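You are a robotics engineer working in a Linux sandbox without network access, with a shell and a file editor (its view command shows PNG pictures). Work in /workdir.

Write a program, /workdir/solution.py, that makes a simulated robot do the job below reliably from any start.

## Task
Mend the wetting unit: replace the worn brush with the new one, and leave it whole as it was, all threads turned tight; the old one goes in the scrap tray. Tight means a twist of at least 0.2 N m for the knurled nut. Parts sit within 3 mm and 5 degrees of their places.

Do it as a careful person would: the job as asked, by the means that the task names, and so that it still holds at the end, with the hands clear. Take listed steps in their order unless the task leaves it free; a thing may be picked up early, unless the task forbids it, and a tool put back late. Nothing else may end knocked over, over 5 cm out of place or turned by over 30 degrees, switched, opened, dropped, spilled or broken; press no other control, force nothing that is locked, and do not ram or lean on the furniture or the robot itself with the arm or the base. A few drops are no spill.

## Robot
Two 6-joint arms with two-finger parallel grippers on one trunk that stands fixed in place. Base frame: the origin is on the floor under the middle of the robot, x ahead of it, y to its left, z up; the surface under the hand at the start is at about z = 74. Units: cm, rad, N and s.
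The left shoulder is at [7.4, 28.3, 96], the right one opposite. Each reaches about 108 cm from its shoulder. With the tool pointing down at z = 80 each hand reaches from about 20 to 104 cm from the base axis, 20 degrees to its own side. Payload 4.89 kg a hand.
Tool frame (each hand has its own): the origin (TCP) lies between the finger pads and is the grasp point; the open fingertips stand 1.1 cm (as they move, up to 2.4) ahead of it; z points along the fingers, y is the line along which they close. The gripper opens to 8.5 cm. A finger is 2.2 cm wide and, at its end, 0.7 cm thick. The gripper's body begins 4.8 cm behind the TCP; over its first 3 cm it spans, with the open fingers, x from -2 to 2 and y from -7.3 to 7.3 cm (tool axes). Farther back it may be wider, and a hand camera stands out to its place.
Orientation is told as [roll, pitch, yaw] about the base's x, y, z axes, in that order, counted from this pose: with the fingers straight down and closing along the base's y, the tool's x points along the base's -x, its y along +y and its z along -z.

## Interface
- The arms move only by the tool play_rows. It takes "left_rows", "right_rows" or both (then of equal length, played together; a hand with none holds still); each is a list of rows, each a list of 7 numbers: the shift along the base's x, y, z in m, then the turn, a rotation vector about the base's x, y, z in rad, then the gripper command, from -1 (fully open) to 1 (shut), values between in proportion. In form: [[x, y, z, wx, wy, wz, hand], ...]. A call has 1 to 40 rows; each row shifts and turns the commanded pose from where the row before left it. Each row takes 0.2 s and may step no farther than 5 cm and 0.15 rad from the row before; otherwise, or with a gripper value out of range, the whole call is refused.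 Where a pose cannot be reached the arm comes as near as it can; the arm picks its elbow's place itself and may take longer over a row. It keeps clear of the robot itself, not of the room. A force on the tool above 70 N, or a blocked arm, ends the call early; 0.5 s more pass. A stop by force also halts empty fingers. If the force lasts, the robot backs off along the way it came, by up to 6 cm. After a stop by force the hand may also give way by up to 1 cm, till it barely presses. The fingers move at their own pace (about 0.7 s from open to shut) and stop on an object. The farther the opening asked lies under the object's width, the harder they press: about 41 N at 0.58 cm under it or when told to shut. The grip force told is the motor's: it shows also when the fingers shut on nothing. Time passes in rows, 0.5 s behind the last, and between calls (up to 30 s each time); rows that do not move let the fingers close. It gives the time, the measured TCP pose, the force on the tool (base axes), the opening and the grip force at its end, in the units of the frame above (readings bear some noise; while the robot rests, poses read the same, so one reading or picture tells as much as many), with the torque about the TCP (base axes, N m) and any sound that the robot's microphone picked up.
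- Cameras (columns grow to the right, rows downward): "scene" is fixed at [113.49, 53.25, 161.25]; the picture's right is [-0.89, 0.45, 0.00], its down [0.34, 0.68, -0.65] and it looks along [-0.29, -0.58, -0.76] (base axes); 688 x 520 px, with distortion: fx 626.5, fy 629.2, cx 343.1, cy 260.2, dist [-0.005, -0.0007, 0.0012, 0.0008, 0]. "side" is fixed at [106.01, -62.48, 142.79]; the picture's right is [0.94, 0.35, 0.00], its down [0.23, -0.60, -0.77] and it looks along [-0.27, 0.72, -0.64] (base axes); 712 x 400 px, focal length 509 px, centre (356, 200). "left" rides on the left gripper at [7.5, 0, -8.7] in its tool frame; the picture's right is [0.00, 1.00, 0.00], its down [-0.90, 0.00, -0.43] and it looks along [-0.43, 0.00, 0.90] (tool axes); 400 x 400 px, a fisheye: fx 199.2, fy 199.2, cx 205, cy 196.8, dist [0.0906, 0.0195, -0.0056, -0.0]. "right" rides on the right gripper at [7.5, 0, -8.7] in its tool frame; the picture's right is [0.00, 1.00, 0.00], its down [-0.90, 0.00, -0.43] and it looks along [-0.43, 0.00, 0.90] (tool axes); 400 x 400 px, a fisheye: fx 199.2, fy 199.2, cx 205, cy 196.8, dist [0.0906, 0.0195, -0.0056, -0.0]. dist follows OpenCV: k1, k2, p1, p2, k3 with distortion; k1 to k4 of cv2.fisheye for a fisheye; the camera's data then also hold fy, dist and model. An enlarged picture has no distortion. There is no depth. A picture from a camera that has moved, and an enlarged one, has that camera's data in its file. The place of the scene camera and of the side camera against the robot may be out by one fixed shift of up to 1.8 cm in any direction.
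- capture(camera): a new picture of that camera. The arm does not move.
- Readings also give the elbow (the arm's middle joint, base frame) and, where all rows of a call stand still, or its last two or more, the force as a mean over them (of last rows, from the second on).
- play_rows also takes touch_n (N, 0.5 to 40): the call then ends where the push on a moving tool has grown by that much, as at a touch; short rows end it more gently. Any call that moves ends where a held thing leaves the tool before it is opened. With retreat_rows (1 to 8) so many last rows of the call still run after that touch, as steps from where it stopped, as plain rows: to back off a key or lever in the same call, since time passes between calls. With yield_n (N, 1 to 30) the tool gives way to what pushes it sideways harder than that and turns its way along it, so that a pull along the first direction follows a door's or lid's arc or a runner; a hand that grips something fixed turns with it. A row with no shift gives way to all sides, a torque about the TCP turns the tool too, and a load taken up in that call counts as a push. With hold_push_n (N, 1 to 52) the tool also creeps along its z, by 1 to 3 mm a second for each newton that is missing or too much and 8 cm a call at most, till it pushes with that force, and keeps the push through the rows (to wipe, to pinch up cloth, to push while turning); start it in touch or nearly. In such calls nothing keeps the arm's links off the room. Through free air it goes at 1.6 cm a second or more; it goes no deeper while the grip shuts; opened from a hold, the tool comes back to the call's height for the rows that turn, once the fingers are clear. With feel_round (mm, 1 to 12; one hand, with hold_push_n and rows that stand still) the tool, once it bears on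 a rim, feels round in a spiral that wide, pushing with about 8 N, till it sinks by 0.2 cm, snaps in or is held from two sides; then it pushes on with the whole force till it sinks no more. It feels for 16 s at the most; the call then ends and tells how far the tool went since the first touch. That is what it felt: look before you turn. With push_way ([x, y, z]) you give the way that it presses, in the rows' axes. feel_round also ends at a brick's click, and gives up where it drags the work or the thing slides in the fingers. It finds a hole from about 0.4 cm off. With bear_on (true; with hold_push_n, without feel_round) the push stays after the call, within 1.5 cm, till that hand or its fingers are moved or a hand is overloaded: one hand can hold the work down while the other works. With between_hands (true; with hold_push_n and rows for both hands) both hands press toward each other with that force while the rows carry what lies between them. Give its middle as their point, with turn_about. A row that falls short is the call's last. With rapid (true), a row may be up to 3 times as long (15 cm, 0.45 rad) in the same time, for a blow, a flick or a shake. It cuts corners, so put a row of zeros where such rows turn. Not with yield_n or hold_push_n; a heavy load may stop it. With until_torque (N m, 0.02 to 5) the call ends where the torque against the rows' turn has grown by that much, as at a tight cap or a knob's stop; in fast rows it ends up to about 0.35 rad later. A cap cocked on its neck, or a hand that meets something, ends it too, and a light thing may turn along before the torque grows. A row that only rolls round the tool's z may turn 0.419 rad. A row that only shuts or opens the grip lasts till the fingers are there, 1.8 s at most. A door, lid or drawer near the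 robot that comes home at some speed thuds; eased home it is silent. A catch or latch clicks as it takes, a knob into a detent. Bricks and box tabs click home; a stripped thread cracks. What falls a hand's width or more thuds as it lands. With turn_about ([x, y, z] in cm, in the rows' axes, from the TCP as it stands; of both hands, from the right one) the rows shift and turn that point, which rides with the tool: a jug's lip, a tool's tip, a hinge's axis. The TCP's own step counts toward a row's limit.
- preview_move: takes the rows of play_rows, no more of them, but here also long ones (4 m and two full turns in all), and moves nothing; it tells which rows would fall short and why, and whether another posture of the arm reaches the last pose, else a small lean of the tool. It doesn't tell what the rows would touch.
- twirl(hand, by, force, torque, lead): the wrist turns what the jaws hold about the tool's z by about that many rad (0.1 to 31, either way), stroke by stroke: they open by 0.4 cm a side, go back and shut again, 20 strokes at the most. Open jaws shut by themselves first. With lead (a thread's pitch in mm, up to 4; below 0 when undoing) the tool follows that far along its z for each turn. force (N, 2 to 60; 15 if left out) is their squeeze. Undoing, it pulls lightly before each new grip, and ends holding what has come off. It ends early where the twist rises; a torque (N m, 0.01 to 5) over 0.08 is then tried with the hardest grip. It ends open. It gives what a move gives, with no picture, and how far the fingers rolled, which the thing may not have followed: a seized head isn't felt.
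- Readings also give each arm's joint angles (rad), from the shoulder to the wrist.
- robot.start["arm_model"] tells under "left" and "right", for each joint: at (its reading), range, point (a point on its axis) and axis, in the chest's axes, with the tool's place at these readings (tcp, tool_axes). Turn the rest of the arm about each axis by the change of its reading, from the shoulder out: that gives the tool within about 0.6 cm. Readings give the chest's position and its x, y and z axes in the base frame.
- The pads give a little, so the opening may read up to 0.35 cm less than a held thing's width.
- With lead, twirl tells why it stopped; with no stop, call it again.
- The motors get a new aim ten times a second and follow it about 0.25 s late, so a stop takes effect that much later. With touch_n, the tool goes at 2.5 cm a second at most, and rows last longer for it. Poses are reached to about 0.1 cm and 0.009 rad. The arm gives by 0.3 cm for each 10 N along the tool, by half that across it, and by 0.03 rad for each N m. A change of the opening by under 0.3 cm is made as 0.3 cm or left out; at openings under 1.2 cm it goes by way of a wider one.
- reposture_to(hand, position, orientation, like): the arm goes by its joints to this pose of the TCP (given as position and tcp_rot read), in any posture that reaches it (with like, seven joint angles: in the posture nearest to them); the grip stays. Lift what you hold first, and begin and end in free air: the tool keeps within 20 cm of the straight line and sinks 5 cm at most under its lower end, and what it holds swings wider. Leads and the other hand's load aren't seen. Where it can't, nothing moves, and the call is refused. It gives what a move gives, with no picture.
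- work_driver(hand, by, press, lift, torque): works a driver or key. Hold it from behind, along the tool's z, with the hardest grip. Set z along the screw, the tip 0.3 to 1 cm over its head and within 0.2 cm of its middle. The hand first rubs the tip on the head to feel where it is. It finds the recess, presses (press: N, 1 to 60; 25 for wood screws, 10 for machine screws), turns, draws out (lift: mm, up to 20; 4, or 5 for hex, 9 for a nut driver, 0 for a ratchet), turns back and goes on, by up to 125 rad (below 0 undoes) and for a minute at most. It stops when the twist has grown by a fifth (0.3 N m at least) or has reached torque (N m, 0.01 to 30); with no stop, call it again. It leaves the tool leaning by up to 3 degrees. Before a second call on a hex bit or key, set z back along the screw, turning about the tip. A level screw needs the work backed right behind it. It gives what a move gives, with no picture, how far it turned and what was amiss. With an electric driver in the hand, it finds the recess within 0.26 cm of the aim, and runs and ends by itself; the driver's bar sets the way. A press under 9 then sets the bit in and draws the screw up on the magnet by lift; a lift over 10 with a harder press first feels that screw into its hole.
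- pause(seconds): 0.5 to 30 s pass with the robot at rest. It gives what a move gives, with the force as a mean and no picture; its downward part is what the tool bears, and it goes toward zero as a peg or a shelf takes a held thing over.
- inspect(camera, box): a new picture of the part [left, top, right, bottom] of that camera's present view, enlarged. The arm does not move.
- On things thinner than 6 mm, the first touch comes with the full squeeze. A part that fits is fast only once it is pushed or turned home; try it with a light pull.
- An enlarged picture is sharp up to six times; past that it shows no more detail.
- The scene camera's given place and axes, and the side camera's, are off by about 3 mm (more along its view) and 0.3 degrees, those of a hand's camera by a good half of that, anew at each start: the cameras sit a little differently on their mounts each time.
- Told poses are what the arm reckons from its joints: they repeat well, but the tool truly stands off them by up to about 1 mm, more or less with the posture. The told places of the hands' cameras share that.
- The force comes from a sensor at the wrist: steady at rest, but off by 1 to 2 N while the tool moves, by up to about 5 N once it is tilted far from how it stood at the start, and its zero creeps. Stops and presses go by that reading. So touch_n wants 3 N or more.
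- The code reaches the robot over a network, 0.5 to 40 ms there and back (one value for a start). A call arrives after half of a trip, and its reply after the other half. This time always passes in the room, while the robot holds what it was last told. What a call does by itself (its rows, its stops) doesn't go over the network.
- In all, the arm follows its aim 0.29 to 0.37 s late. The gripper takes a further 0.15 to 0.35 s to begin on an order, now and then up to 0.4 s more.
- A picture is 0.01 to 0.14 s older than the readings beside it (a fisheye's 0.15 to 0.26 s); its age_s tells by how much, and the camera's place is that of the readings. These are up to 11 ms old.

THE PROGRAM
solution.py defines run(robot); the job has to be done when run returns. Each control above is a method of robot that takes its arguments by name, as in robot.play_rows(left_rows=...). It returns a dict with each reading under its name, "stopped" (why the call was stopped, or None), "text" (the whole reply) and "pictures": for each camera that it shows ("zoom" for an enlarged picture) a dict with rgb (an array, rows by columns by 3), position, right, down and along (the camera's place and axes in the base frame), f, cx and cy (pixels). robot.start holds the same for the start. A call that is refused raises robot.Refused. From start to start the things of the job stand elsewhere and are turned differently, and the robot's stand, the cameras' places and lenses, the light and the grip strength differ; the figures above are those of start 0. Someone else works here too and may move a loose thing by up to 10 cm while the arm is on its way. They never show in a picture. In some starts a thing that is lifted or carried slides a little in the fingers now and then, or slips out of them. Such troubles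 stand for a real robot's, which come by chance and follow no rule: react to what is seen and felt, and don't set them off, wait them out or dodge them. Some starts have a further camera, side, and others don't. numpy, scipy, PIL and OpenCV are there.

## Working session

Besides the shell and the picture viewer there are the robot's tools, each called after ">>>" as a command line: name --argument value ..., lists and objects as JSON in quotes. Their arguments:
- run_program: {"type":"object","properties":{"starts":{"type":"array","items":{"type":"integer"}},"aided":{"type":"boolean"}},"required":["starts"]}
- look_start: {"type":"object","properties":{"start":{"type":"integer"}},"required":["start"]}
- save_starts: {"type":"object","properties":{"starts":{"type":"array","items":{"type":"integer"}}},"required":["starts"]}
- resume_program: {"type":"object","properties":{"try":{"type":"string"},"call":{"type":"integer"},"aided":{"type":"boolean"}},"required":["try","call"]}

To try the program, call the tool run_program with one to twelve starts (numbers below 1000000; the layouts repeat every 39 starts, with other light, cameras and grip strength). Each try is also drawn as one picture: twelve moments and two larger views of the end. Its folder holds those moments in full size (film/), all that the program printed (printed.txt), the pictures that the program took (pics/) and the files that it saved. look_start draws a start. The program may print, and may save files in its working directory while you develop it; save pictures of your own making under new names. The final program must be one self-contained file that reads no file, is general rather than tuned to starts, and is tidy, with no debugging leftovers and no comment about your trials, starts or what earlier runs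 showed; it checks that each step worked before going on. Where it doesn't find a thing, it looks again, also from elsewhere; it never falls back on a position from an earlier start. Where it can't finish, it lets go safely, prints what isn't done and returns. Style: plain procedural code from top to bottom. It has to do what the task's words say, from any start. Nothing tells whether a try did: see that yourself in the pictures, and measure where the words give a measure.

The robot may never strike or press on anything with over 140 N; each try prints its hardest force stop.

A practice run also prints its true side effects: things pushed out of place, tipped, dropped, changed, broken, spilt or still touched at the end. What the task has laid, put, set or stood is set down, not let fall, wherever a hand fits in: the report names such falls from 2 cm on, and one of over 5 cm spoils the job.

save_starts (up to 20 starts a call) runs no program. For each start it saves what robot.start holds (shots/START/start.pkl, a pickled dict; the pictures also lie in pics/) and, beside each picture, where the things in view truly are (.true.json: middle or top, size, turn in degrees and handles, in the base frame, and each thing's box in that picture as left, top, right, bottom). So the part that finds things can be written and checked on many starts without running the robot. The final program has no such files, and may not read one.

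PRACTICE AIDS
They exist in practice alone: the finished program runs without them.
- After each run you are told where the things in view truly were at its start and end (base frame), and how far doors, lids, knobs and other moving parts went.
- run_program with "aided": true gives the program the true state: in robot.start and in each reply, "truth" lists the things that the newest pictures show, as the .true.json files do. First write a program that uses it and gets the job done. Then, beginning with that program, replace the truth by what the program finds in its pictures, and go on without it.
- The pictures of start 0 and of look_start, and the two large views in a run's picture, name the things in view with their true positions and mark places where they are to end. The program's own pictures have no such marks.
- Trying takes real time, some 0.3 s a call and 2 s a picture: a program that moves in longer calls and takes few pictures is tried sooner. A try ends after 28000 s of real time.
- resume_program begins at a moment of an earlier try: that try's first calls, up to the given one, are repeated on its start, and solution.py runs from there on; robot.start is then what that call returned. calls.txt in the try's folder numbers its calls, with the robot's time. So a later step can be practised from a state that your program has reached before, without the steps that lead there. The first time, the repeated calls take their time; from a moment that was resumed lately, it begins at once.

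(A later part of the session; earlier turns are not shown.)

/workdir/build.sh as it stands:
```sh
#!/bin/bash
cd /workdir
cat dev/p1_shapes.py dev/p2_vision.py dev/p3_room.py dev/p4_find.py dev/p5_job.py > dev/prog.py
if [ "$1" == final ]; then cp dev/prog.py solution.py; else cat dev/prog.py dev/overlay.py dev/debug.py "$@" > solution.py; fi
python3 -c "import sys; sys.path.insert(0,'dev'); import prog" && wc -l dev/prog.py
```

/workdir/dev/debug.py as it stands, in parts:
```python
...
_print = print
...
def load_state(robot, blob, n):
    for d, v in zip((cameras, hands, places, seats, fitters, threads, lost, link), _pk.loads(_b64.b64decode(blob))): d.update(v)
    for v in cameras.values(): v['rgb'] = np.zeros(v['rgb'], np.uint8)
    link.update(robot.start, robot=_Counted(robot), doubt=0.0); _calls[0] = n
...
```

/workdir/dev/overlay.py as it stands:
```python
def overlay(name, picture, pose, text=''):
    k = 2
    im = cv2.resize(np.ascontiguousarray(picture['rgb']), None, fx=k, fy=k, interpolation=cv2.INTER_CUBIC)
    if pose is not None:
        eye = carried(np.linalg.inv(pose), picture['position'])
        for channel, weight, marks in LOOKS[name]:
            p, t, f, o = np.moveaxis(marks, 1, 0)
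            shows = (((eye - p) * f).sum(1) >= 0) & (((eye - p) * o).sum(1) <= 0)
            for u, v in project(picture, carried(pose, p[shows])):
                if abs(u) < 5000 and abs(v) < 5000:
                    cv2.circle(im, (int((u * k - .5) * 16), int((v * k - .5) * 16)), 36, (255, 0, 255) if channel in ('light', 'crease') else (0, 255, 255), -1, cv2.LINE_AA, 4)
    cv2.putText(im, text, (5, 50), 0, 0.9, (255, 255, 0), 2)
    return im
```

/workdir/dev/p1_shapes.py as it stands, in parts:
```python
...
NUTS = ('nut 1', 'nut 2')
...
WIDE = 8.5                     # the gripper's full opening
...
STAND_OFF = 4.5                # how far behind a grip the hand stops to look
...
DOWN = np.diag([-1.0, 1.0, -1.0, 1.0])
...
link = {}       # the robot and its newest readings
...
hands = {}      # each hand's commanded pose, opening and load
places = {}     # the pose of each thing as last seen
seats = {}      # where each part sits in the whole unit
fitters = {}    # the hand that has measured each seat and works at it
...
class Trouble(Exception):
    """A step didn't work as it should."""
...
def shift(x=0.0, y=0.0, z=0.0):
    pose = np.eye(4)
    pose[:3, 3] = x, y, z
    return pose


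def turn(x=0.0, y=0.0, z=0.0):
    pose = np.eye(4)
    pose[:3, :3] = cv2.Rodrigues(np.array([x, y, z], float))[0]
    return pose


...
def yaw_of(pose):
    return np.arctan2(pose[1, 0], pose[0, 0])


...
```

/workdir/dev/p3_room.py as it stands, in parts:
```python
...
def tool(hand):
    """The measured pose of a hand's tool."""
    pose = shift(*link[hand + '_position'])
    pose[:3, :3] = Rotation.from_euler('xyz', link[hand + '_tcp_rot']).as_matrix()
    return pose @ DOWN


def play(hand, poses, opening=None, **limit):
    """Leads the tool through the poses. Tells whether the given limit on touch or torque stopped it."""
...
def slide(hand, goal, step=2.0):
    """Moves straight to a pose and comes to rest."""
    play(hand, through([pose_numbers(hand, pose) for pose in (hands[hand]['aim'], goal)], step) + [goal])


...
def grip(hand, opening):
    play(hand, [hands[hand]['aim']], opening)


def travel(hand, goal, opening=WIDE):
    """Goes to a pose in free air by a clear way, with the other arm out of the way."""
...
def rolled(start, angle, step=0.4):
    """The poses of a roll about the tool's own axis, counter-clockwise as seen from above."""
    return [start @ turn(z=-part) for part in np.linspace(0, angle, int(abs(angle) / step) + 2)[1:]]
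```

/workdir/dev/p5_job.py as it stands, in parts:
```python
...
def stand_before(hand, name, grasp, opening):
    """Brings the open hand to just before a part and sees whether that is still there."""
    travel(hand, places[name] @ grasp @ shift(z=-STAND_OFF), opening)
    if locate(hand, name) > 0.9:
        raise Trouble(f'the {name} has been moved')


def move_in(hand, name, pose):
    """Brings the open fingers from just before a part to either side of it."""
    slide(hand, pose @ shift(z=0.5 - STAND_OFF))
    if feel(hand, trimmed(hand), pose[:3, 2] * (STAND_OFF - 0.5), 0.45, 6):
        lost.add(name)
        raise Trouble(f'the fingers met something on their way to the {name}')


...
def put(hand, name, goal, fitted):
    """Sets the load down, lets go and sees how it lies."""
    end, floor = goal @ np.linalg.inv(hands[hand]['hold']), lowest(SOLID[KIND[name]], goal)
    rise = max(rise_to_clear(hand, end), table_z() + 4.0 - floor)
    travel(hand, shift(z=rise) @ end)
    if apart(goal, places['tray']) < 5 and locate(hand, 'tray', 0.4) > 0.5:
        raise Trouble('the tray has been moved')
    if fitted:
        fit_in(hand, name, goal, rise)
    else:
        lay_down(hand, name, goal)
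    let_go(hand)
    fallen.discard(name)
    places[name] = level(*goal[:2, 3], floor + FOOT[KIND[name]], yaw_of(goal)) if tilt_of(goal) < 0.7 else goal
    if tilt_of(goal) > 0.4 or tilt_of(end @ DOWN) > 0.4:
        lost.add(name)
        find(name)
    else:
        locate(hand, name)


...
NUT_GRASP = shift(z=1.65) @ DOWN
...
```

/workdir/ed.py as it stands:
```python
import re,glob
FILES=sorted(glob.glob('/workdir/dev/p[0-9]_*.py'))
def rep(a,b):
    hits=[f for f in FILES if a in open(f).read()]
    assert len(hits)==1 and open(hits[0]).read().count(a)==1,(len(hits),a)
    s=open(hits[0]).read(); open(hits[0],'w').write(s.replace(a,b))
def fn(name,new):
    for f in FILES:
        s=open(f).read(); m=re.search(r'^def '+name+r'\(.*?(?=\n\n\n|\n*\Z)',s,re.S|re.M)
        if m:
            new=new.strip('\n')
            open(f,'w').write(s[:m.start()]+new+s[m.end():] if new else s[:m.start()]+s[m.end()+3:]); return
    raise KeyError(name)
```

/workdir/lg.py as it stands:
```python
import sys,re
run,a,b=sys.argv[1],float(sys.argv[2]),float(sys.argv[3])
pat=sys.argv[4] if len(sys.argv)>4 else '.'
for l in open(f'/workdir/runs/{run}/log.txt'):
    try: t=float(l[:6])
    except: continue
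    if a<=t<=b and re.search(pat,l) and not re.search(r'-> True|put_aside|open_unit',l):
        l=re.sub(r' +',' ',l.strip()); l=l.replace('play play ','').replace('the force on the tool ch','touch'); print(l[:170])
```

>>> run_program --starts '[40,42,53,50,46,47,48,49]'

```text
start 40: the program ran to its end; ended at 746 s after 308 calls; force stops 0; side effects: none; picture: runs/020_start40/film.png
truly, at the start (base frame, cm): new brush middle [92.0, -34.1, 76.3], turned -102.0 degrees; clamp plate middle [89.0, -15.0, 77.5], turned 90.0 degrees; knurled nut middle [89.0, -20.8, 78.9], turned 90.0 degrees; knurled nut middle [89.0, -9.2, 78.9], turned 90.0 degrees; worn brush middle [89.0, -15.0, 77.5], turned 90.0 degrees; scrap tray top [104.0, 2.1, 74.4], turned 95.0 degrees; leaflet middle [66.6, -20.4, 87.3], turned 101.0 degrees
truly, at the end (base frame, cm): new brush middle [89.0, -15.1, 77.5], turned -89.0 degrees; clamp plate middle [89.0, -15.1, 77.5], turned 90.0 degrees; knurled nut middle [89.0, -20.8, 78.9], turned -83.0 degrees; knurled nut middle [89.0, -9.2, 78.9], turned -117.0 degrees; worn brush middle [104.4, 3.0, 76.7], turned 123.0 degrees; scrap tray top [104.0, 2.1, 74.4], turned 95.0 degrees; leaflet middle [66.6, -20.4, 87.3], turned 101.0 degrees
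588 The nut 1 is tight at 0.38 N m.
732 The nut 2 is tight at 0.37 N m.
746 The wetting unit is mended.

start 42: the program ran to its end; ended at 701 s after 295 calls; force stops 0; side effects: none; picture: runs/020_start42/film.png
truly, at the start (base frame, cm): new brush middle [57.5, 0.8, 76.3], turned -134.0 degrees; clamp plate middle [69.0, -5.0, 77.5], turned 90.0 degrees; knurled nut middle [69.0, -10.8, 78.9], turned 90.0 degrees; knurled nut middle [69.0, 0.8, 78.9], turned 90.0 degrees; worn brush middle [69.0, -5.0, 77.5], turned 90.0 degrees; scrap tray top [79.8, 18.9, 74.4], turned 85.0 degrees; scrap tray middle [79.8, 18.9, 75.5], turned 85.0 degrees; leaflet middle [33.5, -9.2, 87.3], turned 88.0 degrees
truly, at the end (base frame, cm): new brush middle [69.0, -5.1, 77.5], turned -89.0 degrees; clamp plate middle [69.0, -5.0, 77.5], turned 90.0 degrees; knurled nut middle [69.0, -10.8, 78.9], turned -121.0 degrees; knurled nut middle [69.0, 0.8, 78.9], turned -116.0 degrees; worn brush middle [79.8, 19.3, 76.7], turned 85.0 degrees; scrap tray top [79.8, 18.9, 74.4], turned 85.0 degrees
283 Trouble: the plate slipped from the fingers
546 The nut 1 is tight at 0.38 N m.
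694 The nut 2 is tight at 0.36 N m.
701 The wetting unit is mended.

start 53: the program ran to its end; ended at 742 s after 308 calls; force stops 0; side effects: none; picture: runs/020_start53/film.png
truly, at the start (base frame, cm): new brush middle [96.0, 1.9, 76.3], turned -111.0 degrees; clamp plate middle [79.0, 0.0, 77.5], turned 90.0 degrees; knurled nut middle [79.0, -5.8, 78.9], turned 90.0 degrees; knurled nut middle [79.0, 5.8, 78.9], turned 90.0 degrees; worn brush middle [79.0, 0.0, 77.5], turned 90.0 degrees; scrap tray top [93.4, 16.9, 74.4], turned 107.0 degrees; leaflet middle [48.7, -5.2, 87.3], turned 73.0 degrees
truly, at the end (base frame, cm): new brush middle [79.0, 0.0, 77.5], turned -90.0 degrees; clamp plate middle [79.0, 0.0, 77.5], turned 90.0 degrees; knurled nut middle [79.0, -5.8, 78.9], turned -115.0 degrees; knurled nut middle [79.0, 5.8, 78.9], turned -102.0 degrees; worn brush middle [93.3, 17.9, 76.7], turned 92.0 degrees; scrap tray top [93.4, 16.9, 74.4], turned 107.0 degrees
547 The nut 1 is tight at 0.39 N m.
565 Trouble: the nut 2 slipped from the fingers
733 The nut 2 is tight at 0.36 N m.
742 The wetting unit is mended.

start 50: the program ran to its end; ended at 860 s after 364 calls; force stops 0; side effects: none; picture: runs/020_start50/film.png
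truly, at the start (base frame, cm): new brush middle [82.5, -24.7, 76.3], turned 174.0 degrees; clamp plate middle [74.0, 0.0, 77.5], turned 90.0 degrees; knurled nut middle [74.0, -5.8, 78.9], turned 90.0 degrees; knurled nut middle [74.0, 5.8, 78.9], turned 90.0 degrees; worn brush middle [74.0, 0.0, 77.5], turned 90.0 degrees; scrap tray top [87.0, 20.2, 74.4], turned 64.0 degrees; leaflet middle [46.1, -54.9, 81.6], turned -80.0 degrees; scrap tray middle [87.0, 20.2, 75.5], turned 64.0 degrees
truly, at the end (base frame, cm): new brush middle [73.9, -0.1, 77.5], turned -90.0 degrees; clamp plate middle [74.0, 0.0, 77.5], turned 90.0 degrees; knurled nut middle [74.0, -5.8, 78.9], turned -108.0 degrees; knurled nut middle [74.0, 5.8, 78.9], turned -116.0 degrees; worn brush middle [87.1, 20.0, 76.7], turned 94.0 degrees; scrap tray top [87.0, 20.2, 74.4], turned 64.0 degrees; leaflet middle [46.1, -54.9, 81.6], turned -80.0 degrees
306 Trouble: the tray has been moved
337 Trouble: the new brush slipped from the fingers
382 Trouble: the new brush slipped from the fingers
461 Trouble: the new brush is not where it should be
712 The nut 1 is tight at 0.36 N m.
852 The nut 2 is tight at 0.40 N m.
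860 The wetting unit is mended.

start 46: the program ran to its end; ended at 686 s after 288 calls; force stops 0; side effects: none; picture: runs/020_start46/film.png
truly, at the start (base frame, cm): new brush middle [79.7, -27.8, 76.3], turned -44.0 degrees; clamp plate middle [74.0, -10.0, 77.5], turned 90.0 degrees; knurled nut middle [74.0, -15.8, 78.9], turned 90.0 degrees; knurled nut middle [74.0, -4.2, 78.9], turned 90.0 degrees; worn brush middle [74.0, -10.0, 77.5], turned 90.0 degrees; scrap tray top [85.3, 10.6, 74.4], turned 107.0 degrees; leaflet middle [50.7, -2.1, 87.3], turned 78.0 degrees; scrap tray middle [85.3, 10.6, 75.5], turned 107.0 degrees
truly, at the end (base frame, cm): new brush middle [74.0, -10.0, 77.5], turned -90.0 degrees; clamp plate middle [74.0, -10.0, 77.5], turned 90.0 degrees; knurled nut middle [74.0, -15.8, 78.9], turned -113.0 degrees; knurled nut middle [74.0, -4.2, 78.9], turned -111.0 degrees; worn brush middle [85.5, 11.0, 76.7], turned 92.0 degrees; scrap tray top [85.3, 10.6, 74.4], turned 107.0 degrees
528 The nut 1 is tight at 0.44 N m.
673 The nut 2 is tight at 0.36 N m.
686 The wetting unit is mended.

start 47: the program ran to its end; ended at 686 s after 286 calls; force stops 0; side effects: none; picture: runs/020_start47/film.png
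truly, at the start (base frame, cm): new brush middle [64.6, -9.6, 76.3], turned 102.0 degrees; clamp plate middle [74.0, 0.0, 77.5], turned 90.0 degrees; knurled nut middle [74.0, -5.8, 78.9], turned 90.0 degrees; knurled nut middle [74.0, 5.8, 78.9], turned 90.0 degrees; worn brush middle [74.0, 0.0, 77.5], turned 90.0 degrees; scrap tray top [80.9, 29.1, 74.4], turned 117.0 degrees; scrap tray middle [80.9, 29.1, 75.5], turned 117.0 degrees; leaflet middle [43.8, 3.1, 87.3], turned 106.0 degrees
truly, at the end (base frame, cm): new brush middle [73.9, -0.1, 77.5], turned 90.0 degrees; clamp plate middle [74.0, 0.0, 77.5], turned 90.0 degrees; knurled nut middle [74.0, -5.8, 78.9], turned -113.0 degrees; knurled nut middle [74.0, 5.8, 78.9], turned -114.0 degrees; worn brush middle [81.0, 29.0, 76.7], turned 87.0 degrees; scrap tray top [80.9, 29.1, 74.4], turned 117.0 degrees
303 Trouble: the tray has been moved
519 The nut 1 is tight at 0.36 N m.
679 The nut 2 is tight at 0.39 N m.
686 The wetting unit is mended.

start 48: the program ran to its end; ended at 675 s after 280 calls; force stops 0; side effects: none; picture: runs/020_start48/film.png
truly, at the start (base frame, cm): new brush middle [73.0, -29.0, 76.3], turned -26.0 degrees; clamp plate middle [69.0, -15.0, 77.5], turned 90.0 degrees; knurled nut middle [69.0, -20.8, 78.9], turned 90.0 degrees; knurled nut middle [69.0, -9.2, 78.9], turned 90.0 degrees; worn brush middle [69.0, -15.0, 77.5], turned 90.0 degrees; scrap tray top [82.0, 7.0, 74.4], turned 103.0 degrees; leaflet middle [46.1, -9.8, 87.3], turned 89.0 degrees; scrap tray middle [82.0, 7.0, 75.5], turned 103.0 degrees
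truly, at the end (base frame, cm): new brush middle [69.0, -15.0, 77.5], turned -89.0 degrees; clamp plate middle [69.0, -15.0, 77.5], turned 90.0 degrees; knurled nut middle [69.0, -20.8, 78.9], turned -110.0 degrees; knurled nut middle [69.0, -9.2, 78.9], turned -120.0 degrees; worn brush middle [82.1, 7.1, 76.7], turned 88.0 degrees; scrap tray top [82.0, 7.0, 74.4], turned 103.0 degrees; leaflet middle [46.1, -9.8, 87.3], turned 89.0 degrees
518 The nut 1 is tight at 0.37 N m.
663 The nut 2 is tight at 0.38 N m.
675 The wetting unit is mended.

start 49: the program ran to its end; ended at 717 s after 298 calls; force stops 0; side effects: none; picture: runs/020_start49/film.png
truly, at the start (base frame, cm): new brush middle [84.7, -17.9, 76.3], turned -166.0 degrees; clamp plate middle [74.0, -5.0, 77.5], turned 90.0 degrees; knurled nut middle [74.0, -10.8, 78.9], turned 90.0 degrees; knurled nut middle [74.0, 0.8, 78.9], turned 90.0 degrees; worn brush middle [74.0, -5.0, 77.5], turned 90.0 degrees; scrap tray top [89.3, 13.8, 74.4], turned 89.0 degrees; leaflet middle [49.6, -10.7, 87.3], turned 91.0 degrees
truly, at the end (base frame, cm): new brush middle [74.0, -5.0, 77.5], turned -89.0 degrees; clamp plate middle [74.1, -5.0, 77.5], turned 90.0 degrees; knurled nut middle [74.0, -10.8, 78.9], turned -122.0 degrees; knurled nut middle [74.0, 0.8, 78.9], turned -112.0 degrees; worn brush middle [89.5, 14.0, 76.7], turned 90.0 degrees; scrap tray top [89.3, 13.8, 74.4], turned 89.0 degrees; leaflet middle [49.6, -10.7, 87.3], turned 91.0 degrees
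562 The nut 1 is tight at 0.40 N m.
708 The nut 2 is tight at 0.37 N m.
717 The wetting unit is mended.
```

```bash
cd /workdir && python3 sm.py runs/020_start* | cut -c1-170; grep -E "pick|put @" runs/020_start40/log.txt | grep nut | cut -c1-200 | sed 's/  */ /g'
```

```text
== runs/020_start40
300 pick @127 left worn brush (7.14 <2.03 0.00 1.70 y180.0 t130.0> 3.00)
352 fit#33 worn brush 0.61 <104.32 3.09 75.32 y124.2 t3.4> lev 0.56 t0
403 4 tries put @171 right plate <88.97 -14.96 77.52 y89.9 t0.0> True
746 PRINT The wetting unit is mended.
== runs/020_start42
282 PRINT Trouble: the plate slipped from the fingers
300 fit#30 plate 0.87 <80.29 -5.05 74.39 y87.2 t0.5> lev 0.87 t0
701 PRINT The wetting unit is mended.
== runs/020_start46
685 PRINT The wetting unit is mended.
== runs/020_start47
302 PRINT Trouble: the tray has been moved
686 PRINT The wetting unit is mended.
== runs/020_start48
675 PRINT The wetting unit is mended.
== runs/020_start49
348 fit#42 new brush 0.64 <84.79 -17.89 75.16 y13.4 t5.9> lev 0.65 t0
716 PRINT The wetting unit is mended.
== runs/020_start50
306 PRINT Trouble: the tray has been moved
336 PRINT Trouble: the new brush slipped from the fingers
356 fit#36 new brush 0.61 <68.92 -22.43 74.91 y180.0 t1.2> lev 0.60 t0
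381 PRINT Trouble: the new brush slipped from the fingers
403 fit#47 new brush 0.68 <67.14 -15.52 75.67 y-80.7 t105.4> lev 0.68 t105
403 pick @183 right new brush (13.52 <0.00 0.87 0.32 y-90.0 t110.0> 7.80)
447 fit#58 new brush 0.61 <68.01 -17.47 75.09 y89.9 t8.7> lev 0.62 t0
461 PRINT Trouble: the new brush is not where it should be
482 fit#69 new brush 0.68 <60.19 -16.07 74.99 y90.9 t5.2> lev 0.65 t0
860 PRINT The wetting unit is mended.
== runs/020_start53
319 pick @138 left new brush (15.08 <-0.00 -0.37 1.01 y-90.0 t160.0> 7.80)
564 PRINT Trouble: the nut 2 slipped from the fingers
582 fit#64 nut 2 0.83 <78.56 14.45 74.97 y102.6 t0.4> lev 0.83 t0
741 PRINT The wetting unit is mended.
 136.6 put @66 right nut 1 <86.47 -29.96 75.17 y120.0 t0.0> False
 257.7 put @107 right nut 2 <81.47 -2.46 75.17 y90.0 t0.0> False
 450.2 pick @190 right nut 1 (2.48 <0.00 0.00 1.65 y-60.0 t180.0> <0.00 0.00 1.65 y-90.0 t180.0> 2.72)
 460.1 put @196 right nut 1 <89.03 -20.75 79.79 y149.9 t0.0> True
 588.0 pick @245 right nut 2 (2.48 <0.00 0.00 1.65 y-30.0 t180.0> <0.00 0.00 1.65 y-90.0 t180.0> 2.72)
 602.2 put @251 right nut 2 <89.02 -9.14 79.79 y149.9 t0.0> True
```

```bash
cd /workdir && python3 lg.py 020_start40 570 600; python3 lg.py 020_start50 440 500; tail -3 runs/020_start40/calls.txt | cut -c1-200; ls runs/020_start40/state*
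```

```text
573.6 play screw_on right <88.99 -20.76 80.93 y79.8 t0.3> F [0.6, -0.2, 0.4] M [0.02, 0.04, -0.12] w 2.72 the torque grew by the a
574.6 play tighten right <88.99 -20.76 80.93 y77.7 t0.3> F [0.7, 0.3, 0.1] M [-0.07, 0.12, 0.15] w 2.72
575.7 play tighten right <88.99 -20.75 80.93 y74.7 t0.2> F [0.9, 0.4, -0.2] M [0.01, -0.04, 0.13] w 2.68
576.7 play tighten right <88.99 -20.75 80.93 y71.6 t0.2> F [-0.9, -0.4, 0.3] M [0.05, -0.14, 0.11] w 2.68
578.8 play tighten right <88.99 -20.74 80.93 y66.2 t0.2> F [0.7, -0.3, 0.4] M [0.06, -0.12, 0.16] w 2.65
579.9 play tighten right <88.99 -20.74 80.93 y63.4 t0.2> F [0.7, 0.2, 0.3] M [-0.02, -0.1, 0.23] w 2.65
580.9 play tighten right <88.99 -20.73 80.93 y60.7 t0.2> F [-1.2, 0.2, 1.0] M [-0.04, -0.15, 0.25] w 2.59
581.9 play tighten right <89.00 -20.73 80.93 y57.9 t0.2> F [-0.9, 0.4, 0.6] M [-0.07, -0.13, 0.3] w 2.65
583.0 play tighten right <89.00 -20.73 80.92 y54.8 t0.2> F [0.8, -0.4, 0.1] M [0.09, 0.0, 0.33] w 2.65
584.0 play tighten right <89.01 -20.72 80.92 y52.2 t0.2> F [0.3, -0.2, 0.2] M [-0.05, -0.13, 0.39] w 2.65
585.1 play tighten right <89.01 -20.72 80.92 y49.3 t0.2> F [-0.7, 0.0, 1.2] M [-0.03, -0.07, 0.46] w 2.65
588.0 fit#64 locate nut 1 0.79 <88.97 -20.75 79.19 y89.9 t0.0> d [-0.06 -0. 0.02]
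588.0 PRINT The nut 1 is tight at 0.38 N m.
588.0 bring @245 nut 2 [12] True
588.0 best_carry @245 nut 2 [12] <89.02 -9.14 79.79 y89.9 t0.0> right
588.0 -> (right (2.48 <0.00 0.00 1.65 y-30.0 t180.0> <0.00 0.00 1.65 y-90.0 t180.0> 2.72) <89.02 -9.14 79.79 y149.9 t0.0>) cpu 1.0
588.0 pick @245 right nut 2 (2.48 <0.00 0.00 1.65 y-30.0 t180.0> <0.00 0.00 1.65 y-90.0 t180.0> 2.72)
595.1 fit#65 locate nut 2 0.81 <81.46 -2.56 75.17 y90.0 t0.0> d [0.01 0.07 0. ]
447.8 fit#52 level new brush 0.62 <68.00 -17.48 74.83 y-90.0 t0.0> d [ 0.85 0.46 -0.4 ]
447.8 fit#58 tumbled new brush 0.61 <68.01 -17.47 75.09 y89.9 t8.7> d [ 0.86 0.47 -0.13]
447.8 -> None cpu 4.9
447.8 -> None cpu 4.9
447.8 best_carry @202 new brush [2] <74.02 0.02 76.03 y90.1 t0.0> left
447.8 -> (left (2.48 <0.00 0.00 1.90 y-0.0 t180.0> <0.00 0.00 1.90 y-0.0 t180.0> 3.00) <74.02 0.02 76.03 y-89.9 t0.0>)
447.8 pick @202 left new brush (2.48 <0.00 0.00 1.90 y-0.0 t180.0> <0.00 0.00 1.90 y-0.0 t180.0> 3.00)
461.4 fit#59 locate new brush 0.00 <66.80 -16.55 74.83 y-83.1 t0.0> d [-1.2 0.93 0. ]
461.4 PRINT Trouble: the new brush is not where it should be
461.4 mend @205
463.6 find @206 new brush
471.1 spot_from_near @209 new brush right [ 60.38 -16.56 75.23] 0.45
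482.8 fit#63 level new brush 0.65 <60.16 -16.05 74.83 y-88.9 t0.0> d [-0.22 0.51 -0.4 ]
482.8 fit#69 tumbled new brush 0.68 <60.19 -16.07 74.99 y90.9 t5.2> d [-0.18 0.49 -0.24]
482.8 -> None cpu 6.7
482.8 bring @216 new brush [2] True
482.8 best_carry @216 new brush [2] <74.02 0.02 76.03 y90.1 t0.0> left
482.8 -> (left (2.48 <0.00 0.00 1.90 y180.0 t180.0> <0.00 0.00 1.90 y180.0 t180.0> 3.00) <74.02 0.02 76.03 y-89.9 t0.0>)
482.8 pick @216 left new brush (2.48 <0.00 0.00 1.90 y180.0 t180.0> <0.00 0.00 1.90 y180.0 t180.0> 3.00)
498.3 fit#70 locate new brush 0.80 <60.19 -16.04 74.83 y-89.2 t0.0> d [0.03 0.01 0. ]
306 741.1 s inspect
307 745.1 s play_rows
308 746.3 s play_rows
runs/020_start40/state0033.pkl
runs/020_start40/state0065.pkl
runs/020_start40/state0066.pkl
runs/020_start40/state0072.pkl
runs/020_start40/state0106.pkl
runs/020_start40/state0107.pkl
runs/020_start40/state0113.pkl
runs/020_start40/state0114.pkl
runs/020_start40/state0120.pkl
runs/020_start40/state0126.pkl
runs/020_start40/state0127.pkl
runs/020_start40/state0134.pkl
runs/020_start40/state0140.pkl
runs/020_start40/state0149.pkl
runs/020_start40/state0156.pkl
runs/020_start40/state0165.pkl
runs/020_start40/state0171.pkl
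runs/020_start40/state0190.pkl
runs/020_start40/state0196.pkl
runs/020_start40/state0203.pkl
runs/020_start40/state0245.pkl
runs/020_start40/state0251.pkl
runs/020_start40/state0258.pkl
```

```bash
cd /workdir && cat > dev/x4_body.py <<'EOF'

def run(robot):
    load_state(robot, BLOB, 308)
    for hand in hands: hands[hand].update(aim=tool(hand), load=None, opening=WIDE)
    def true_yaw(hand, name):
        t = robot.capture(camera=hand).get('truth', [])
        c = [x for x in t if x['name'] == 'knurled nut']
        if not c: return None
        x = min(c, key=lambda x: np.linalg.norm(np.array(x['centre']) - seats[name][:3, 3]))
        return x['yaw'], x['centre']
    for name in NUTS:
        hand = fitters[name]
        places[name] = seats[name]
        travel(hand, places[name] @ NUT_GRASP @ shift(z=-STAND_OFF), 3.6)
        _print(name, 'before', true_yaw(hand, name))
        move_in(hand, name, places[name] @ NUT_GRASP)
        zero = link[hand + '_moment'][2]
        grip(hand, 0.0)
        for way, n in ((-1, 10), (1, 16)):
            for i in range(n):
                play(hand, [hands[hand]['aim'] @ turn(z=0.04 * way)] * 3)
                m = link[hand + '_moment'][2] - zero
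                m2 = robot.pause(seconds=0.5)[hand + '_moment'][2] - zero
                _print(name, way, f'{np.degrees(yaw_of(tool(hand) @ DOWN)):.1f} {m:.2f} {m2:.2f}', link[hand + '_grip_width'], true_yaw(hand, name)[0])
                if m2 > 0.42: break
        grip(hand, 3.4)
        slide(hand, shift(z=STAND_OFF) @ hands[hand]['aim'], 1.5)
        _print(name, 'after', true_yaw(hand, name))
EOF
(echo "BLOB = '$(base64 -w0 runs/020_start40/state0258.pkl)'"; cat dev/x4_body.py) > dev/x4.py && ./build.sh dev/x4.py
```

```text
1492 dev/prog.py
```

>>> resume_program --try "020_start40" --call 308 --aided true

```text
start 40: the program ran to its end; ended at 886 s after 172 calls; force stops 0; side effects: none; picture: runs/021_start40/film.png
truly, at the start (base frame, cm): new brush middle [92.0, -34.1, 76.3], turned -102.0 degrees; clamp plate middle [89.0, -15.0, 77.5], turned 90.0 degrees; knurled nut middle [89.0, -20.8, 78.9], turned 90.0 degrees; knurled nut middle [89.0, -9.2, 78.9], turned 90.0 degrees; worn brush middle [89.0, -15.0, 77.5], turned 90.0 degrees; scrap tray top [104.0, 2.1, 74.4], turned 95.0 degrees; leaflet middle [66.6, -20.4, 87.3], turned 101.0 degrees
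truly, at the end (base frame, cm): new brush middle [89.0, -15.1, 77.5], turned -89.0 degrees; clamp plate middle [89.0, -15.1, 77.5], turned 90.0 degrees; knurled nut middle [89.0, -20.8, 78.9], turned -85.0 degrees; knurled nut middle [89.0, -9.2, 78.9], turned -120.0 degrees; worn brush middle [104.4, 3.0, 76.7], turned 123.0 degrees; scrap tray top [104.0, 2.1, 74.4], turned 95.0 degrees; scrap tray middle [104.0, 2.1, 75.5], turned 95.0 degrees; leaflet middle [66.6, -20.4, 87.3], turned 101.0 degrees
nut 1 before (-83.0, [89.0, -20.8, 78.9])
nut 1 -1 91.9 -0.26 -0.15 2.68 -81.0
nut 1 -1 94.5 -0.22 -0.10 2.68 -79.0
nut 1 -1 96.6 -0.15 -0.05 2.68 -77.0
nut 1 -1 99.0 -0.14 -0.09 2.68 -75.0
nut 1 -1 101.2 -0.12 -0.05 2.68 -72.0
nut 1 -1 103.8 -0.08 -0.05 2.68 -70.0
nut 1 -1 105.8 -0.13 -0.05 2.68 -68.0
nut 1 -1 108.3 -0.07 -0.03 2.68 -65.0
nut 1 -1 110.6 -0.06 -0.03 2.68 -63.0
nut 1 -1 113.1 -0.05 -0.02 2.68 -61.0
nut 1 1 110.8 0.07 0.04 2.68 -63.0
nut 1 1 108.7 0.05 0.04 2.68 -64.0
nut 1 1 106.1 0.09 0.03 2.68 -66.0
nut 1 1 104.0 0.01 -0.04 2.68 -66.0
nut 1 1 101.7 0.08 0.04 2.65 -66.0
nut 1 1 99.5 0.11 0.06 2.65 -67.0
nut 1 1 97.1 0.10 0.05 2.65 -69.0
nut 1 1 95.0 0.13 0.08 2.65 -71.0
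nut 1 1 92.6 0.18 0.05 2.65 -73.0
nut 1 1 90.6 0.20 0.08 2.59 -75.0
nut 1 1 88.2 0.23 0.12 2.65 -77.0
nut 1 1 85.8 0.25 0.16 2.65 -78.0
nut 1 1 83.9 0.26 0.15 2.65 -80.0
nut 1 1 81.6 0.29 0.17 2.65 -82.0
nut 1 1 79.4 0.29 0.18 2.65 -83.0
nut 1 1 77.1 0.45 0.27 2.65 -85.0
nut 1 after (-85.0, [89.0, -20.8, 78.9])
nut 2 before (-117.0, [89.0, -9.2, 78.9])
nut 2 -1 91.8 -0.20 -0.07 2.72 -117.0
nut 2 -1 94.1 -0.23 -0.07 2.72 -116.0
nut 2 -1 96.7 -0.12 -0.04 2.72 -116.0
nut 2 -1 98.8 -0.17 -0.03 2.68 -116.0
nut 2 -1 101.1 -0.06 0.00 2.68 -116.0
nut 2 -1 103.7 -0.02 0.05 2.68 -116.0
nut 2 -1 105.9 -0.04 0.08 2.65 -116.0
nut 2 -1 107.9 -0.04 -0.02 2.65 -115.0
nut 2 -1 110.3 -0.26 -0.14 2.59 -115.0
nut 2 -1 112.2 -0.31 -0.16 2.65 -114.0
nut 2 1 110.9 0.20 0.14 2.59 -114.0
nut 2 1 108.7 0.32 0.21 2.65 -115.0
nut 2 1 106.6 0.33 0.21 2.65 -116.0
nut 2 1 104.5 0.39 0.29 2.65 -117.0
nut 2 1 102.2 0.39 0.27 2.68 -118.0
nut 2 1 99.8 0.39 0.23 2.68 -119.0
nut 2 1 97.3 0.33 0.21 2.68 -119.0
nut 2 1 95.1 0.25 0.22 2.68 -120.0
nut 2 1 92.9 0.29 0.18 2.72 -120.0
nut 2 1 90.5 0.23 0.16 2.72 -120.0
nut 2 1 88.2 0.16 0.14 2.72 -120.0
nut 2 1 85.7 0.14 0.00 2.72 -120.0
nut 2 1 83.1 0.09 -0.02 2.68 -120.0
nut 2 1 81.0 0.06 -0.12 2.68 -120.0
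nut 2 1 78.4 -0.01 -0.11 2.65 -120.0
nut 2 1 76.5 0.02 -0.07 2.65 -120.0
nut 2 after (-120.0, [89.0, -9.2, 78.9])
```

```bash
cd /workdir && python3 lg.py 020_start53 715 735 'tighten|screw_on'; python3 lg.py 020_start50 690 713 'tighten|screw_on'; ls runs/020_start53/state* | tail -1; cat > dev/x4_body.py <<'EOF'

def run(robot):
    load_state(robot, BLOB, 308)
    for hand in hands: hands[hand].update(aim=tool(hand), load=None, opening=WIDE)
    def true_yaw(hand, name):
        t = robot.capture(camera=hand).get('truth', [])
        c = [x for x in t if x['name'] == 'knurled nut']
        if not c: return None
        x = min(c, key=lambda x: np.linalg.norm(np.array(x['centre']) - seats[name][:3, 3]))
        return x['yaw'], x['centre']
    for name in NUTS[::-1]:
        hand = fitters[name]
        places[name] = seats[name]
        travel(hand, places[name] @ NUT_GRASP @ shift(z=-STAND_OFF), 3.6)
        _print(name, 'before', true_yaw(hand, name))
        move_in(hand, name, places[name] @ NUT_GRASP)
        zero = link[hand + '_moment'][2]
        grip(hand, 0.0)
        if name == 'nut 2':
          for way, n, st in ((-1, 4, .2), (1, 22, .05)):
            for i in range(n):
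                play(hand, [hands[hand]['aim'] @ turn(z=st * way)] * 1)
                m = link[hand + '_moment'][2] - zero
                _print(name, way, f'{np.degrees(yaw_of(tool(hand) @ DOWN)):.1f} {m:.2f}', link[hand + '_grip_width'], true_yaw(hand, name)[0])
        else:
            for st, n in ((.05, 10), (.1, 5), (.2, 3), (.4, 3)):
                play(hand, rolled(hands[hand]['aim'], -st * n, st + .001))
                m = link[hand + '_moment'][2] - zero
                _print(name, st, f'{np.degrees(yaw_of(tool(hand) @ DOWN)):.1f} {m:.2f}', link[hand + '_grip_width'], true_yaw(hand, name), [(k, link[k]) for k in link if 'sound' in k or 'hear' in k])
            r = robot.twirl(hand=hand, by=1.0, force=60, torque=1.5, lead=1.0)
            _print(r['text'][-700:], true_yaw(hand, name))
            link.update(r); hands[hand]['aim'] = tool(hand)
        grip(hand, 3.4)
        slide(hand, shift(z=STAND_OFF) @ hands[hand]['aim'], 1.5)
        _print(name, 'after', true_yaw(hand, name))
EOF
(echo "BLOB = '$(base64 -w0 $(ls runs/020_start53/state* | tail -1))'"; cat dev/x4_body.py) > dev/x4.py && ./build.sh dev/x4.py
```

```text
723.4 play screw_on left <79.03 5.82 80.63 y79.5 t0.2> F [-1.9, 0.0, 1.7] M [0.07, 0.05, -0.16] w 2.6 the torque grew by the a
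724.4 play tighten left <79.03 5.82 80.63 y77.1 t0.2> F [1.4, -0.4, 0.8] M [-0.05, -0.09, 0.13] w 2.6
725.4 play tighten left <79.04 5.82 80.63 y74.1 t0.2> F [-0.8, 0.0, 0.8] M [-0.08, -0.23, 0.14] w 2.6
726.4 play tighten left <79.03 5.82 80.62 y71.3 t0.2> F [1.7, -0.3, 0.4] M [0.03, 0.17, 0.21] w 2.64
727.5 play tighten left <79.04 5.82 80.62 y68.7 t0.2> F [-0.3, 0.4, 0.6] M [-0.13, -0.22, 0.19] w 2.64
728.5 play tighten left <79.04 5.82 80.62 y65.9 t0.2> F [1.4, -0.5, 0.4] M [0.13, 0.18, 0.28] w 2.64
729.5 play tighten left <79.04 5.82 80.62 y63.2 t0.2> F [-0.6, 0.1, 0.9] M [-0.06, -0.11, 0.36] w 2.64
730.5 play tighten left <79.04 5.83 80.62 y60.5 t0.2> F [1.4, -0.7, 0.6] M [0.16, 0.12, 0.37] w 2.64
699.5 play screw_on right <74.01 -5.83 80.76 y79.8 t0.2> F [-0.2, 0.1, 0.2] M [0.06, -0.12, -0.11] w 2.69 the torque grew by the a
702.7 play tighten right <74.00 -5.82 80.76 y71.8 t0.1> F [0.4, -0.1, 0.6] M [0.06, -0.07, 0.12] w 2.65
703.8 play tighten right <74.00 -5.82 80.76 y68.9 t0.1> F [-0.4, 0.0, 0.6] M [-0.03, -0.08, 0.18] w 2.65
704.8 play tighten right <74.00 -5.82 80.76 y66.4 t0.1> F [-0.7, -0.5, 0.3] M [0.15, -0.18, 0.17] w 2.65
705.9 play tighten right <74.00 -5.81 80.76 y63.5 t0.1> F [-0.3, 0.1, 0.1] M [0.02, -0.14, 0.27] w 2.6
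707.0 play tighten right <74.00 -5.80 80.76 y60.6 t0.3> F [-1.5, -0.1, 1.2] M [0.01, -0.17, 0.28] w 2.6
708.0 play tighten right <74.00 -5.80 80.75 y57.9 t0.2> F [-0.9, -0.2, 0.0] M [0.0, -0.19, 0.37] w 2.65
709.1 play tighten right <74.00 -5.80 80.75 y55.2 t0.2> F [-1.6, -0.4, 1.0] M [-0.05, -0.18, 0.42] w 2.65
runs/020_start53/state0265.pkl
1492 dev/prog.py
```

>>> resume_program --try "020_start53" --call 308 --aided true

```text
start 53: the program ran to its end; ended at 804 s after 79 calls; force stops 0; side effects: none; picture: runs/022_start53/film.png
truly, at the start (base frame, cm): new brush middle [96.0, 1.9, 76.3], turned -111.0 degrees; clamp plate middle [79.0, 0.0, 77.5], turned 90.0 degrees; knurled nut middle [79.0, -5.8, 78.9], turned 90.0 degrees; knurled nut middle [79.0, 5.8, 78.9], turned 90.0 degrees; worn brush middle [79.0, 0.0, 77.5], turned 90.0 degrees; scrap tray top [93.4, 16.9, 74.4], turned 107.0 degrees; leaflet middle [48.7, -5.2, 87.3], turned 73.0 degrees
truly, at the end (base frame, cm): new brush middle [79.1, 0.1, 77.5], turned -90.0 degrees; clamp plate middle [79.0, 0.0, 77.5], turned 90.0 degrees; knurled nut middle [79.0, -5.8, 78.9], turned -119.0 degrees; knurled nut middle [79.0, 5.8, 78.9], turned -107.0 degrees; worn brush middle [93.3, 17.9, 76.7], turned 92.0 degrees; scrap tray top [93.4, 16.9, 74.4], turned 107.0 degrees; scrap tray middle [93.4, 16.9, 75.5], turned 107.0 degrees; leaflet middle [48.7, -5.2, 87.3], turned 73.0 degrees
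nut 2 before (-102.0, [79.0, 5.8, 78.9])
nut 2 -1 101.1 -0.22 2.6 -94.0
nut 2 -1 112.9 -0.09 2.64 -83.0
nut 2 -1 124.5 -0.02 2.64 -71.0
nut 2 -1 136.1 -0.03 2.64 -59.0
nut 2 1 133.3 0.03 2.64 -62.0
nut 2 1 130.7 0.02 2.64 -65.0
nut 2 1 127.6 0.02 2.64 -68.0
nut 2 1 125.0 0.05 2.64 -70.0
nut 2 1 122.0 0.05 2.64 -73.0
nut 2 1 119.1 0.09 2.6 -76.0
nut 2 1 116.0 0.07 2.6 -79.0
nut 2 1 113.4 0.12 2.6 -82.0
nut 2 1 110.7 0.13 2.6 -85.0
nut 2 1 107.8 0.13 2.6 -88.0
nut 2 1 105.1 0.20 2.6 -90.0
nut 2 1 102.3 0.25 2.6 -93.0
nut 2 1 99.6 0.28 2.6 -95.0
nut 2 1 96.6 0.35 2.64 -97.0
nut 2 1 94.0 0.37 2.64 -99.0
nut 2 1 91.0 0.43 2.64 -102.0
nut 2 1 88.4 0.53 2.64 -103.0
nut 2 1 85.5 0.48 2.64 -105.0
nut 2 1 82.6 0.44 2.68 -106.0
nut 2 1 79.4 0.40 2.68 -106.0
nut 2 1 76.8 0.37 2.72 -106.0
nut 2 1 73.9 0.29 2.72 -107.0
nut 2 after (-107.0, [79.0, 5.8, 78.9])
nut 1 before (-115.0, [79.0, -5.8, 78.9])
nut 1 0.05 62.1 0.29 2.72 (-117.0, [79.0, -5.8, 78.9]) []
nut 1 0.1 33.6 0.34 2.72 (-118.0, [79.0, -5.8, 78.9]) []
nut 1 0.2 -1.2 0.23 2.68 (-118.0, [79.0, -5.8, 78.9]) []
nut 1 0.4 -70.4 0.12 2.64 (-119.0, [79.0, -5.8, 78.9]) []
t_force: [0.0, 0.1, 0.2]
left_mean force: [-0.01, 0.13, 0.22]
left_moment: [0.01, 0.01, 0.0]
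left_grip_width: 8.52
left_grip_force: 0.1
left_joint angles: [-0.276, -0.047, 0.0, 1.674, 1.625, 1.571, -0.278]
left_elbow: [4.3, 40.82, 138.52]
right_position: [78.95, -5.92, 80.7]
right_tcp_rot: [-0.003, -0.002, -2.225]
right_ft_force: [0.1, 0.2, -0.2]
right_mean force: [-0.38, 0.18, -1.83]
right_moment: [-0.05, 0.02, -0.01]
right_grip_width: 3.96
right_grip_force: 0.1
right_joint angles: [0.293, 0.948, 0.0, 1.04, 1.984, 1.569, 2.52]
right_elbow: [38.8, -31.29, 120.8]
chest position: [-0.0, 0.01, 96.0]
chest axes: [[1.0, 0.0, 0.0], [0.0, 1.0, 0.0], [0.0, 0.0, 1.0]]
fingers rolled: 0.995
strokes: 1 (-119.0, [79.0, -5.8, 78.9])
nut 1 after (-119.0, [79.0, -5.8, 78.9])
```

```bash
cd /workdir && python3 lg.py 020_start40 400 452 | cut -c1-150; grep -E "measure_unit|locate (nut|plate)" runs/020_start40/log.txt | head -12 | sed 's/  */ /g' | cut -c1-120
```

```text
403.6 put @171 right plate <88.97 -14.96 77.52 y89.9 t0.0> True
409.1 fit#41 look_in_hand plate 0.79 <88.95 -14.94 81.52 y90.3 t0.4> d [-0. 0.02 0. ]
409.1 alt 0.87[-0. -0.03 -0.07]t0.4 0.87[-0. -0.04 -0.1 ]t0.3 0.87[-0. -0.04 -0.1 ]t0.3
417.1 play feel right <88.98 -14.83 80.38 y-89.7 t0.4> F [0.2, -0.5, -0.6] M [0.0, -0.01, 0.0] w 4.81 touch
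419.6 fit#45 look_in_hand plate 0.87 <88.94 -14.92 81.56 y90.3 t0.3> d [ 0. -0.01 -0. ]
419.6 alt 0.87[ 0. -0.01 -0. ]t0.3 0.89[-0. -0.01 -0.04]t0.4 0.89[-0. -0.01 -0.04]t0.4
424.8 play feel right <89.13 -14.86 81.87 y-89.7 t0.3> F [0.1, 0.1, 1.0] M [-0.13, 0.01, 0.0] w 4.81 touch
426.7 fit#49 look_in_hand plate 0.87 <89.12 -14.93 81.53 y90.3 t0.3> d [ 0. -0. -0.]
426.7 alt 0.87[-0. 0. -0.]t0.3 0.89[-0. 0. -0.05]t0.4 0.89[-0. 0. -0.04]t0.4
434.7 play feel right <88.96 -14.85 80.43 y-89.7 t0.4> F [-0.6, -0.1, 0.8] M [0.02, -0.08, 0.01] w 4.81 touch
437.2 fit#53 look_in_hand plate 0.87 <88.95 -14.91 81.49 y90.3 t0.3> d [ 0. -0. -0.]
437.2 alt 0.87[-0. -0. -0.01]t0.3 0.89[-0. -0. -0.05]t0.4 0.89[-0. -0. -0.05]t0.4
447.1 play feel right <89.04 -14.95 79.47 y-89.7 t0.3> F [-0.5, 0.4, 1.2] M [-0.16, -0.1, 0.01] w 4.81 touch
450.2 fit#57 locate plate 0.74 <89.04 -15.05 77.52 y90.2 t0.0> d [ 0.07 -0.09 0. ]
450.2 bring @190 nut 1 [12] True
450.2 best_carry @190 nut 1 [12] <89.03 -20.75 79.79 y89.9 t0.0> right
450.2 -> (right (2.48 <0.00 0.00 1.65 y-60.0 t180.0> <0.00 0.00 1.65 y-90.0 t180.0> 2.72) <89.03 -20.75 79.79 y149.9 t0.0>)
450.2 pick @190 right nut 1 (2.48 <0.00 0.00 1.65 y-60.0 t180.0> <0.00 0.00 1.65 y-90.0 t180.0> 2.72)
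 14.0 fit#3 measure_unit both nuts 0.87 <89.04 -14.90 79.12 y89.8 t0.0> d [-0.01 0.01 -0.03] 
 17.1 fit#4 measure_unit both nuts 0.73 <88.96 -14.96 79.17 y89.8 t0.0> d [-0.08 -0.06 0.05] 
 23.3 fit#5 measure_unit both nuts 0.77 <88.98 -14.96 79.17 y89.9 t0.0> d [-0.07 -0.07 0.05] 
 28.1 fit#6 measure_unit both nuts 0.89 <88.67 -15.08 79.17 y90.0 t0.0> d [-0.05 0.04 0. ] 
 28.1 fit#7 measure_unit both nuts 0.90 <89.11 -16.01 79.17 y90.1 t0.0> d [-0.05 -0.09 0. ] 
 38.3 fit#16 locate nut 1 0.84 <89.03 -20.75 79.17 y89.9 t0.0> d [0.08 0.01 0. ] 
 148.9 fit#17 locate nut 1 0.77 <86.47 -29.94 75.17 y120.0 t0.0> d [0. 0.02 0. ] 
 156.1 fit#18 locate nut 2 0.81 <89.02 -9.14 79.17 y89.9 t0.0> d [0.03 0.02 0. ] 
 270.3 fit#19 locate nut 2 0.75 <81.45 -2.62 75.17 y90.0 t0.0> d [-0.02 -0.16 0. ] 
 276.9 fit#20 locate plate 0.74 <89.00 -14.99 77.52 y89.8 t0.0> d [ 0.03 -0.03 0. ] 
 300.9 fit#21 locate plate 0.86 <91.34 -44.87 74.52 y150.2 t0.0> d [-0.13 0.09 0. ] 
 395.6 fit#40 locate plate 0.90 <91.36 -44.88 74.52 y150.2 t0.0> d [ 0.03 -0.01 0. ] 
```

```bash
cd /workdir && cat > /tmp/e2.py <<'EOF'
import sys; sys.path.insert(0,'/workdir')
from ed import *
rep("raise Trouble('the tray has been moved')", "raise Trouble('the tray is not where it seemed to be')")
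rep("raise Trouble(f'the {name} has been moved')", "raise Trouble(f'the {name} is not where it seemed to be')")
EOF
python3 /tmp/e2.py && ./build.sh
```

```text
1492 dev/prog.py
```

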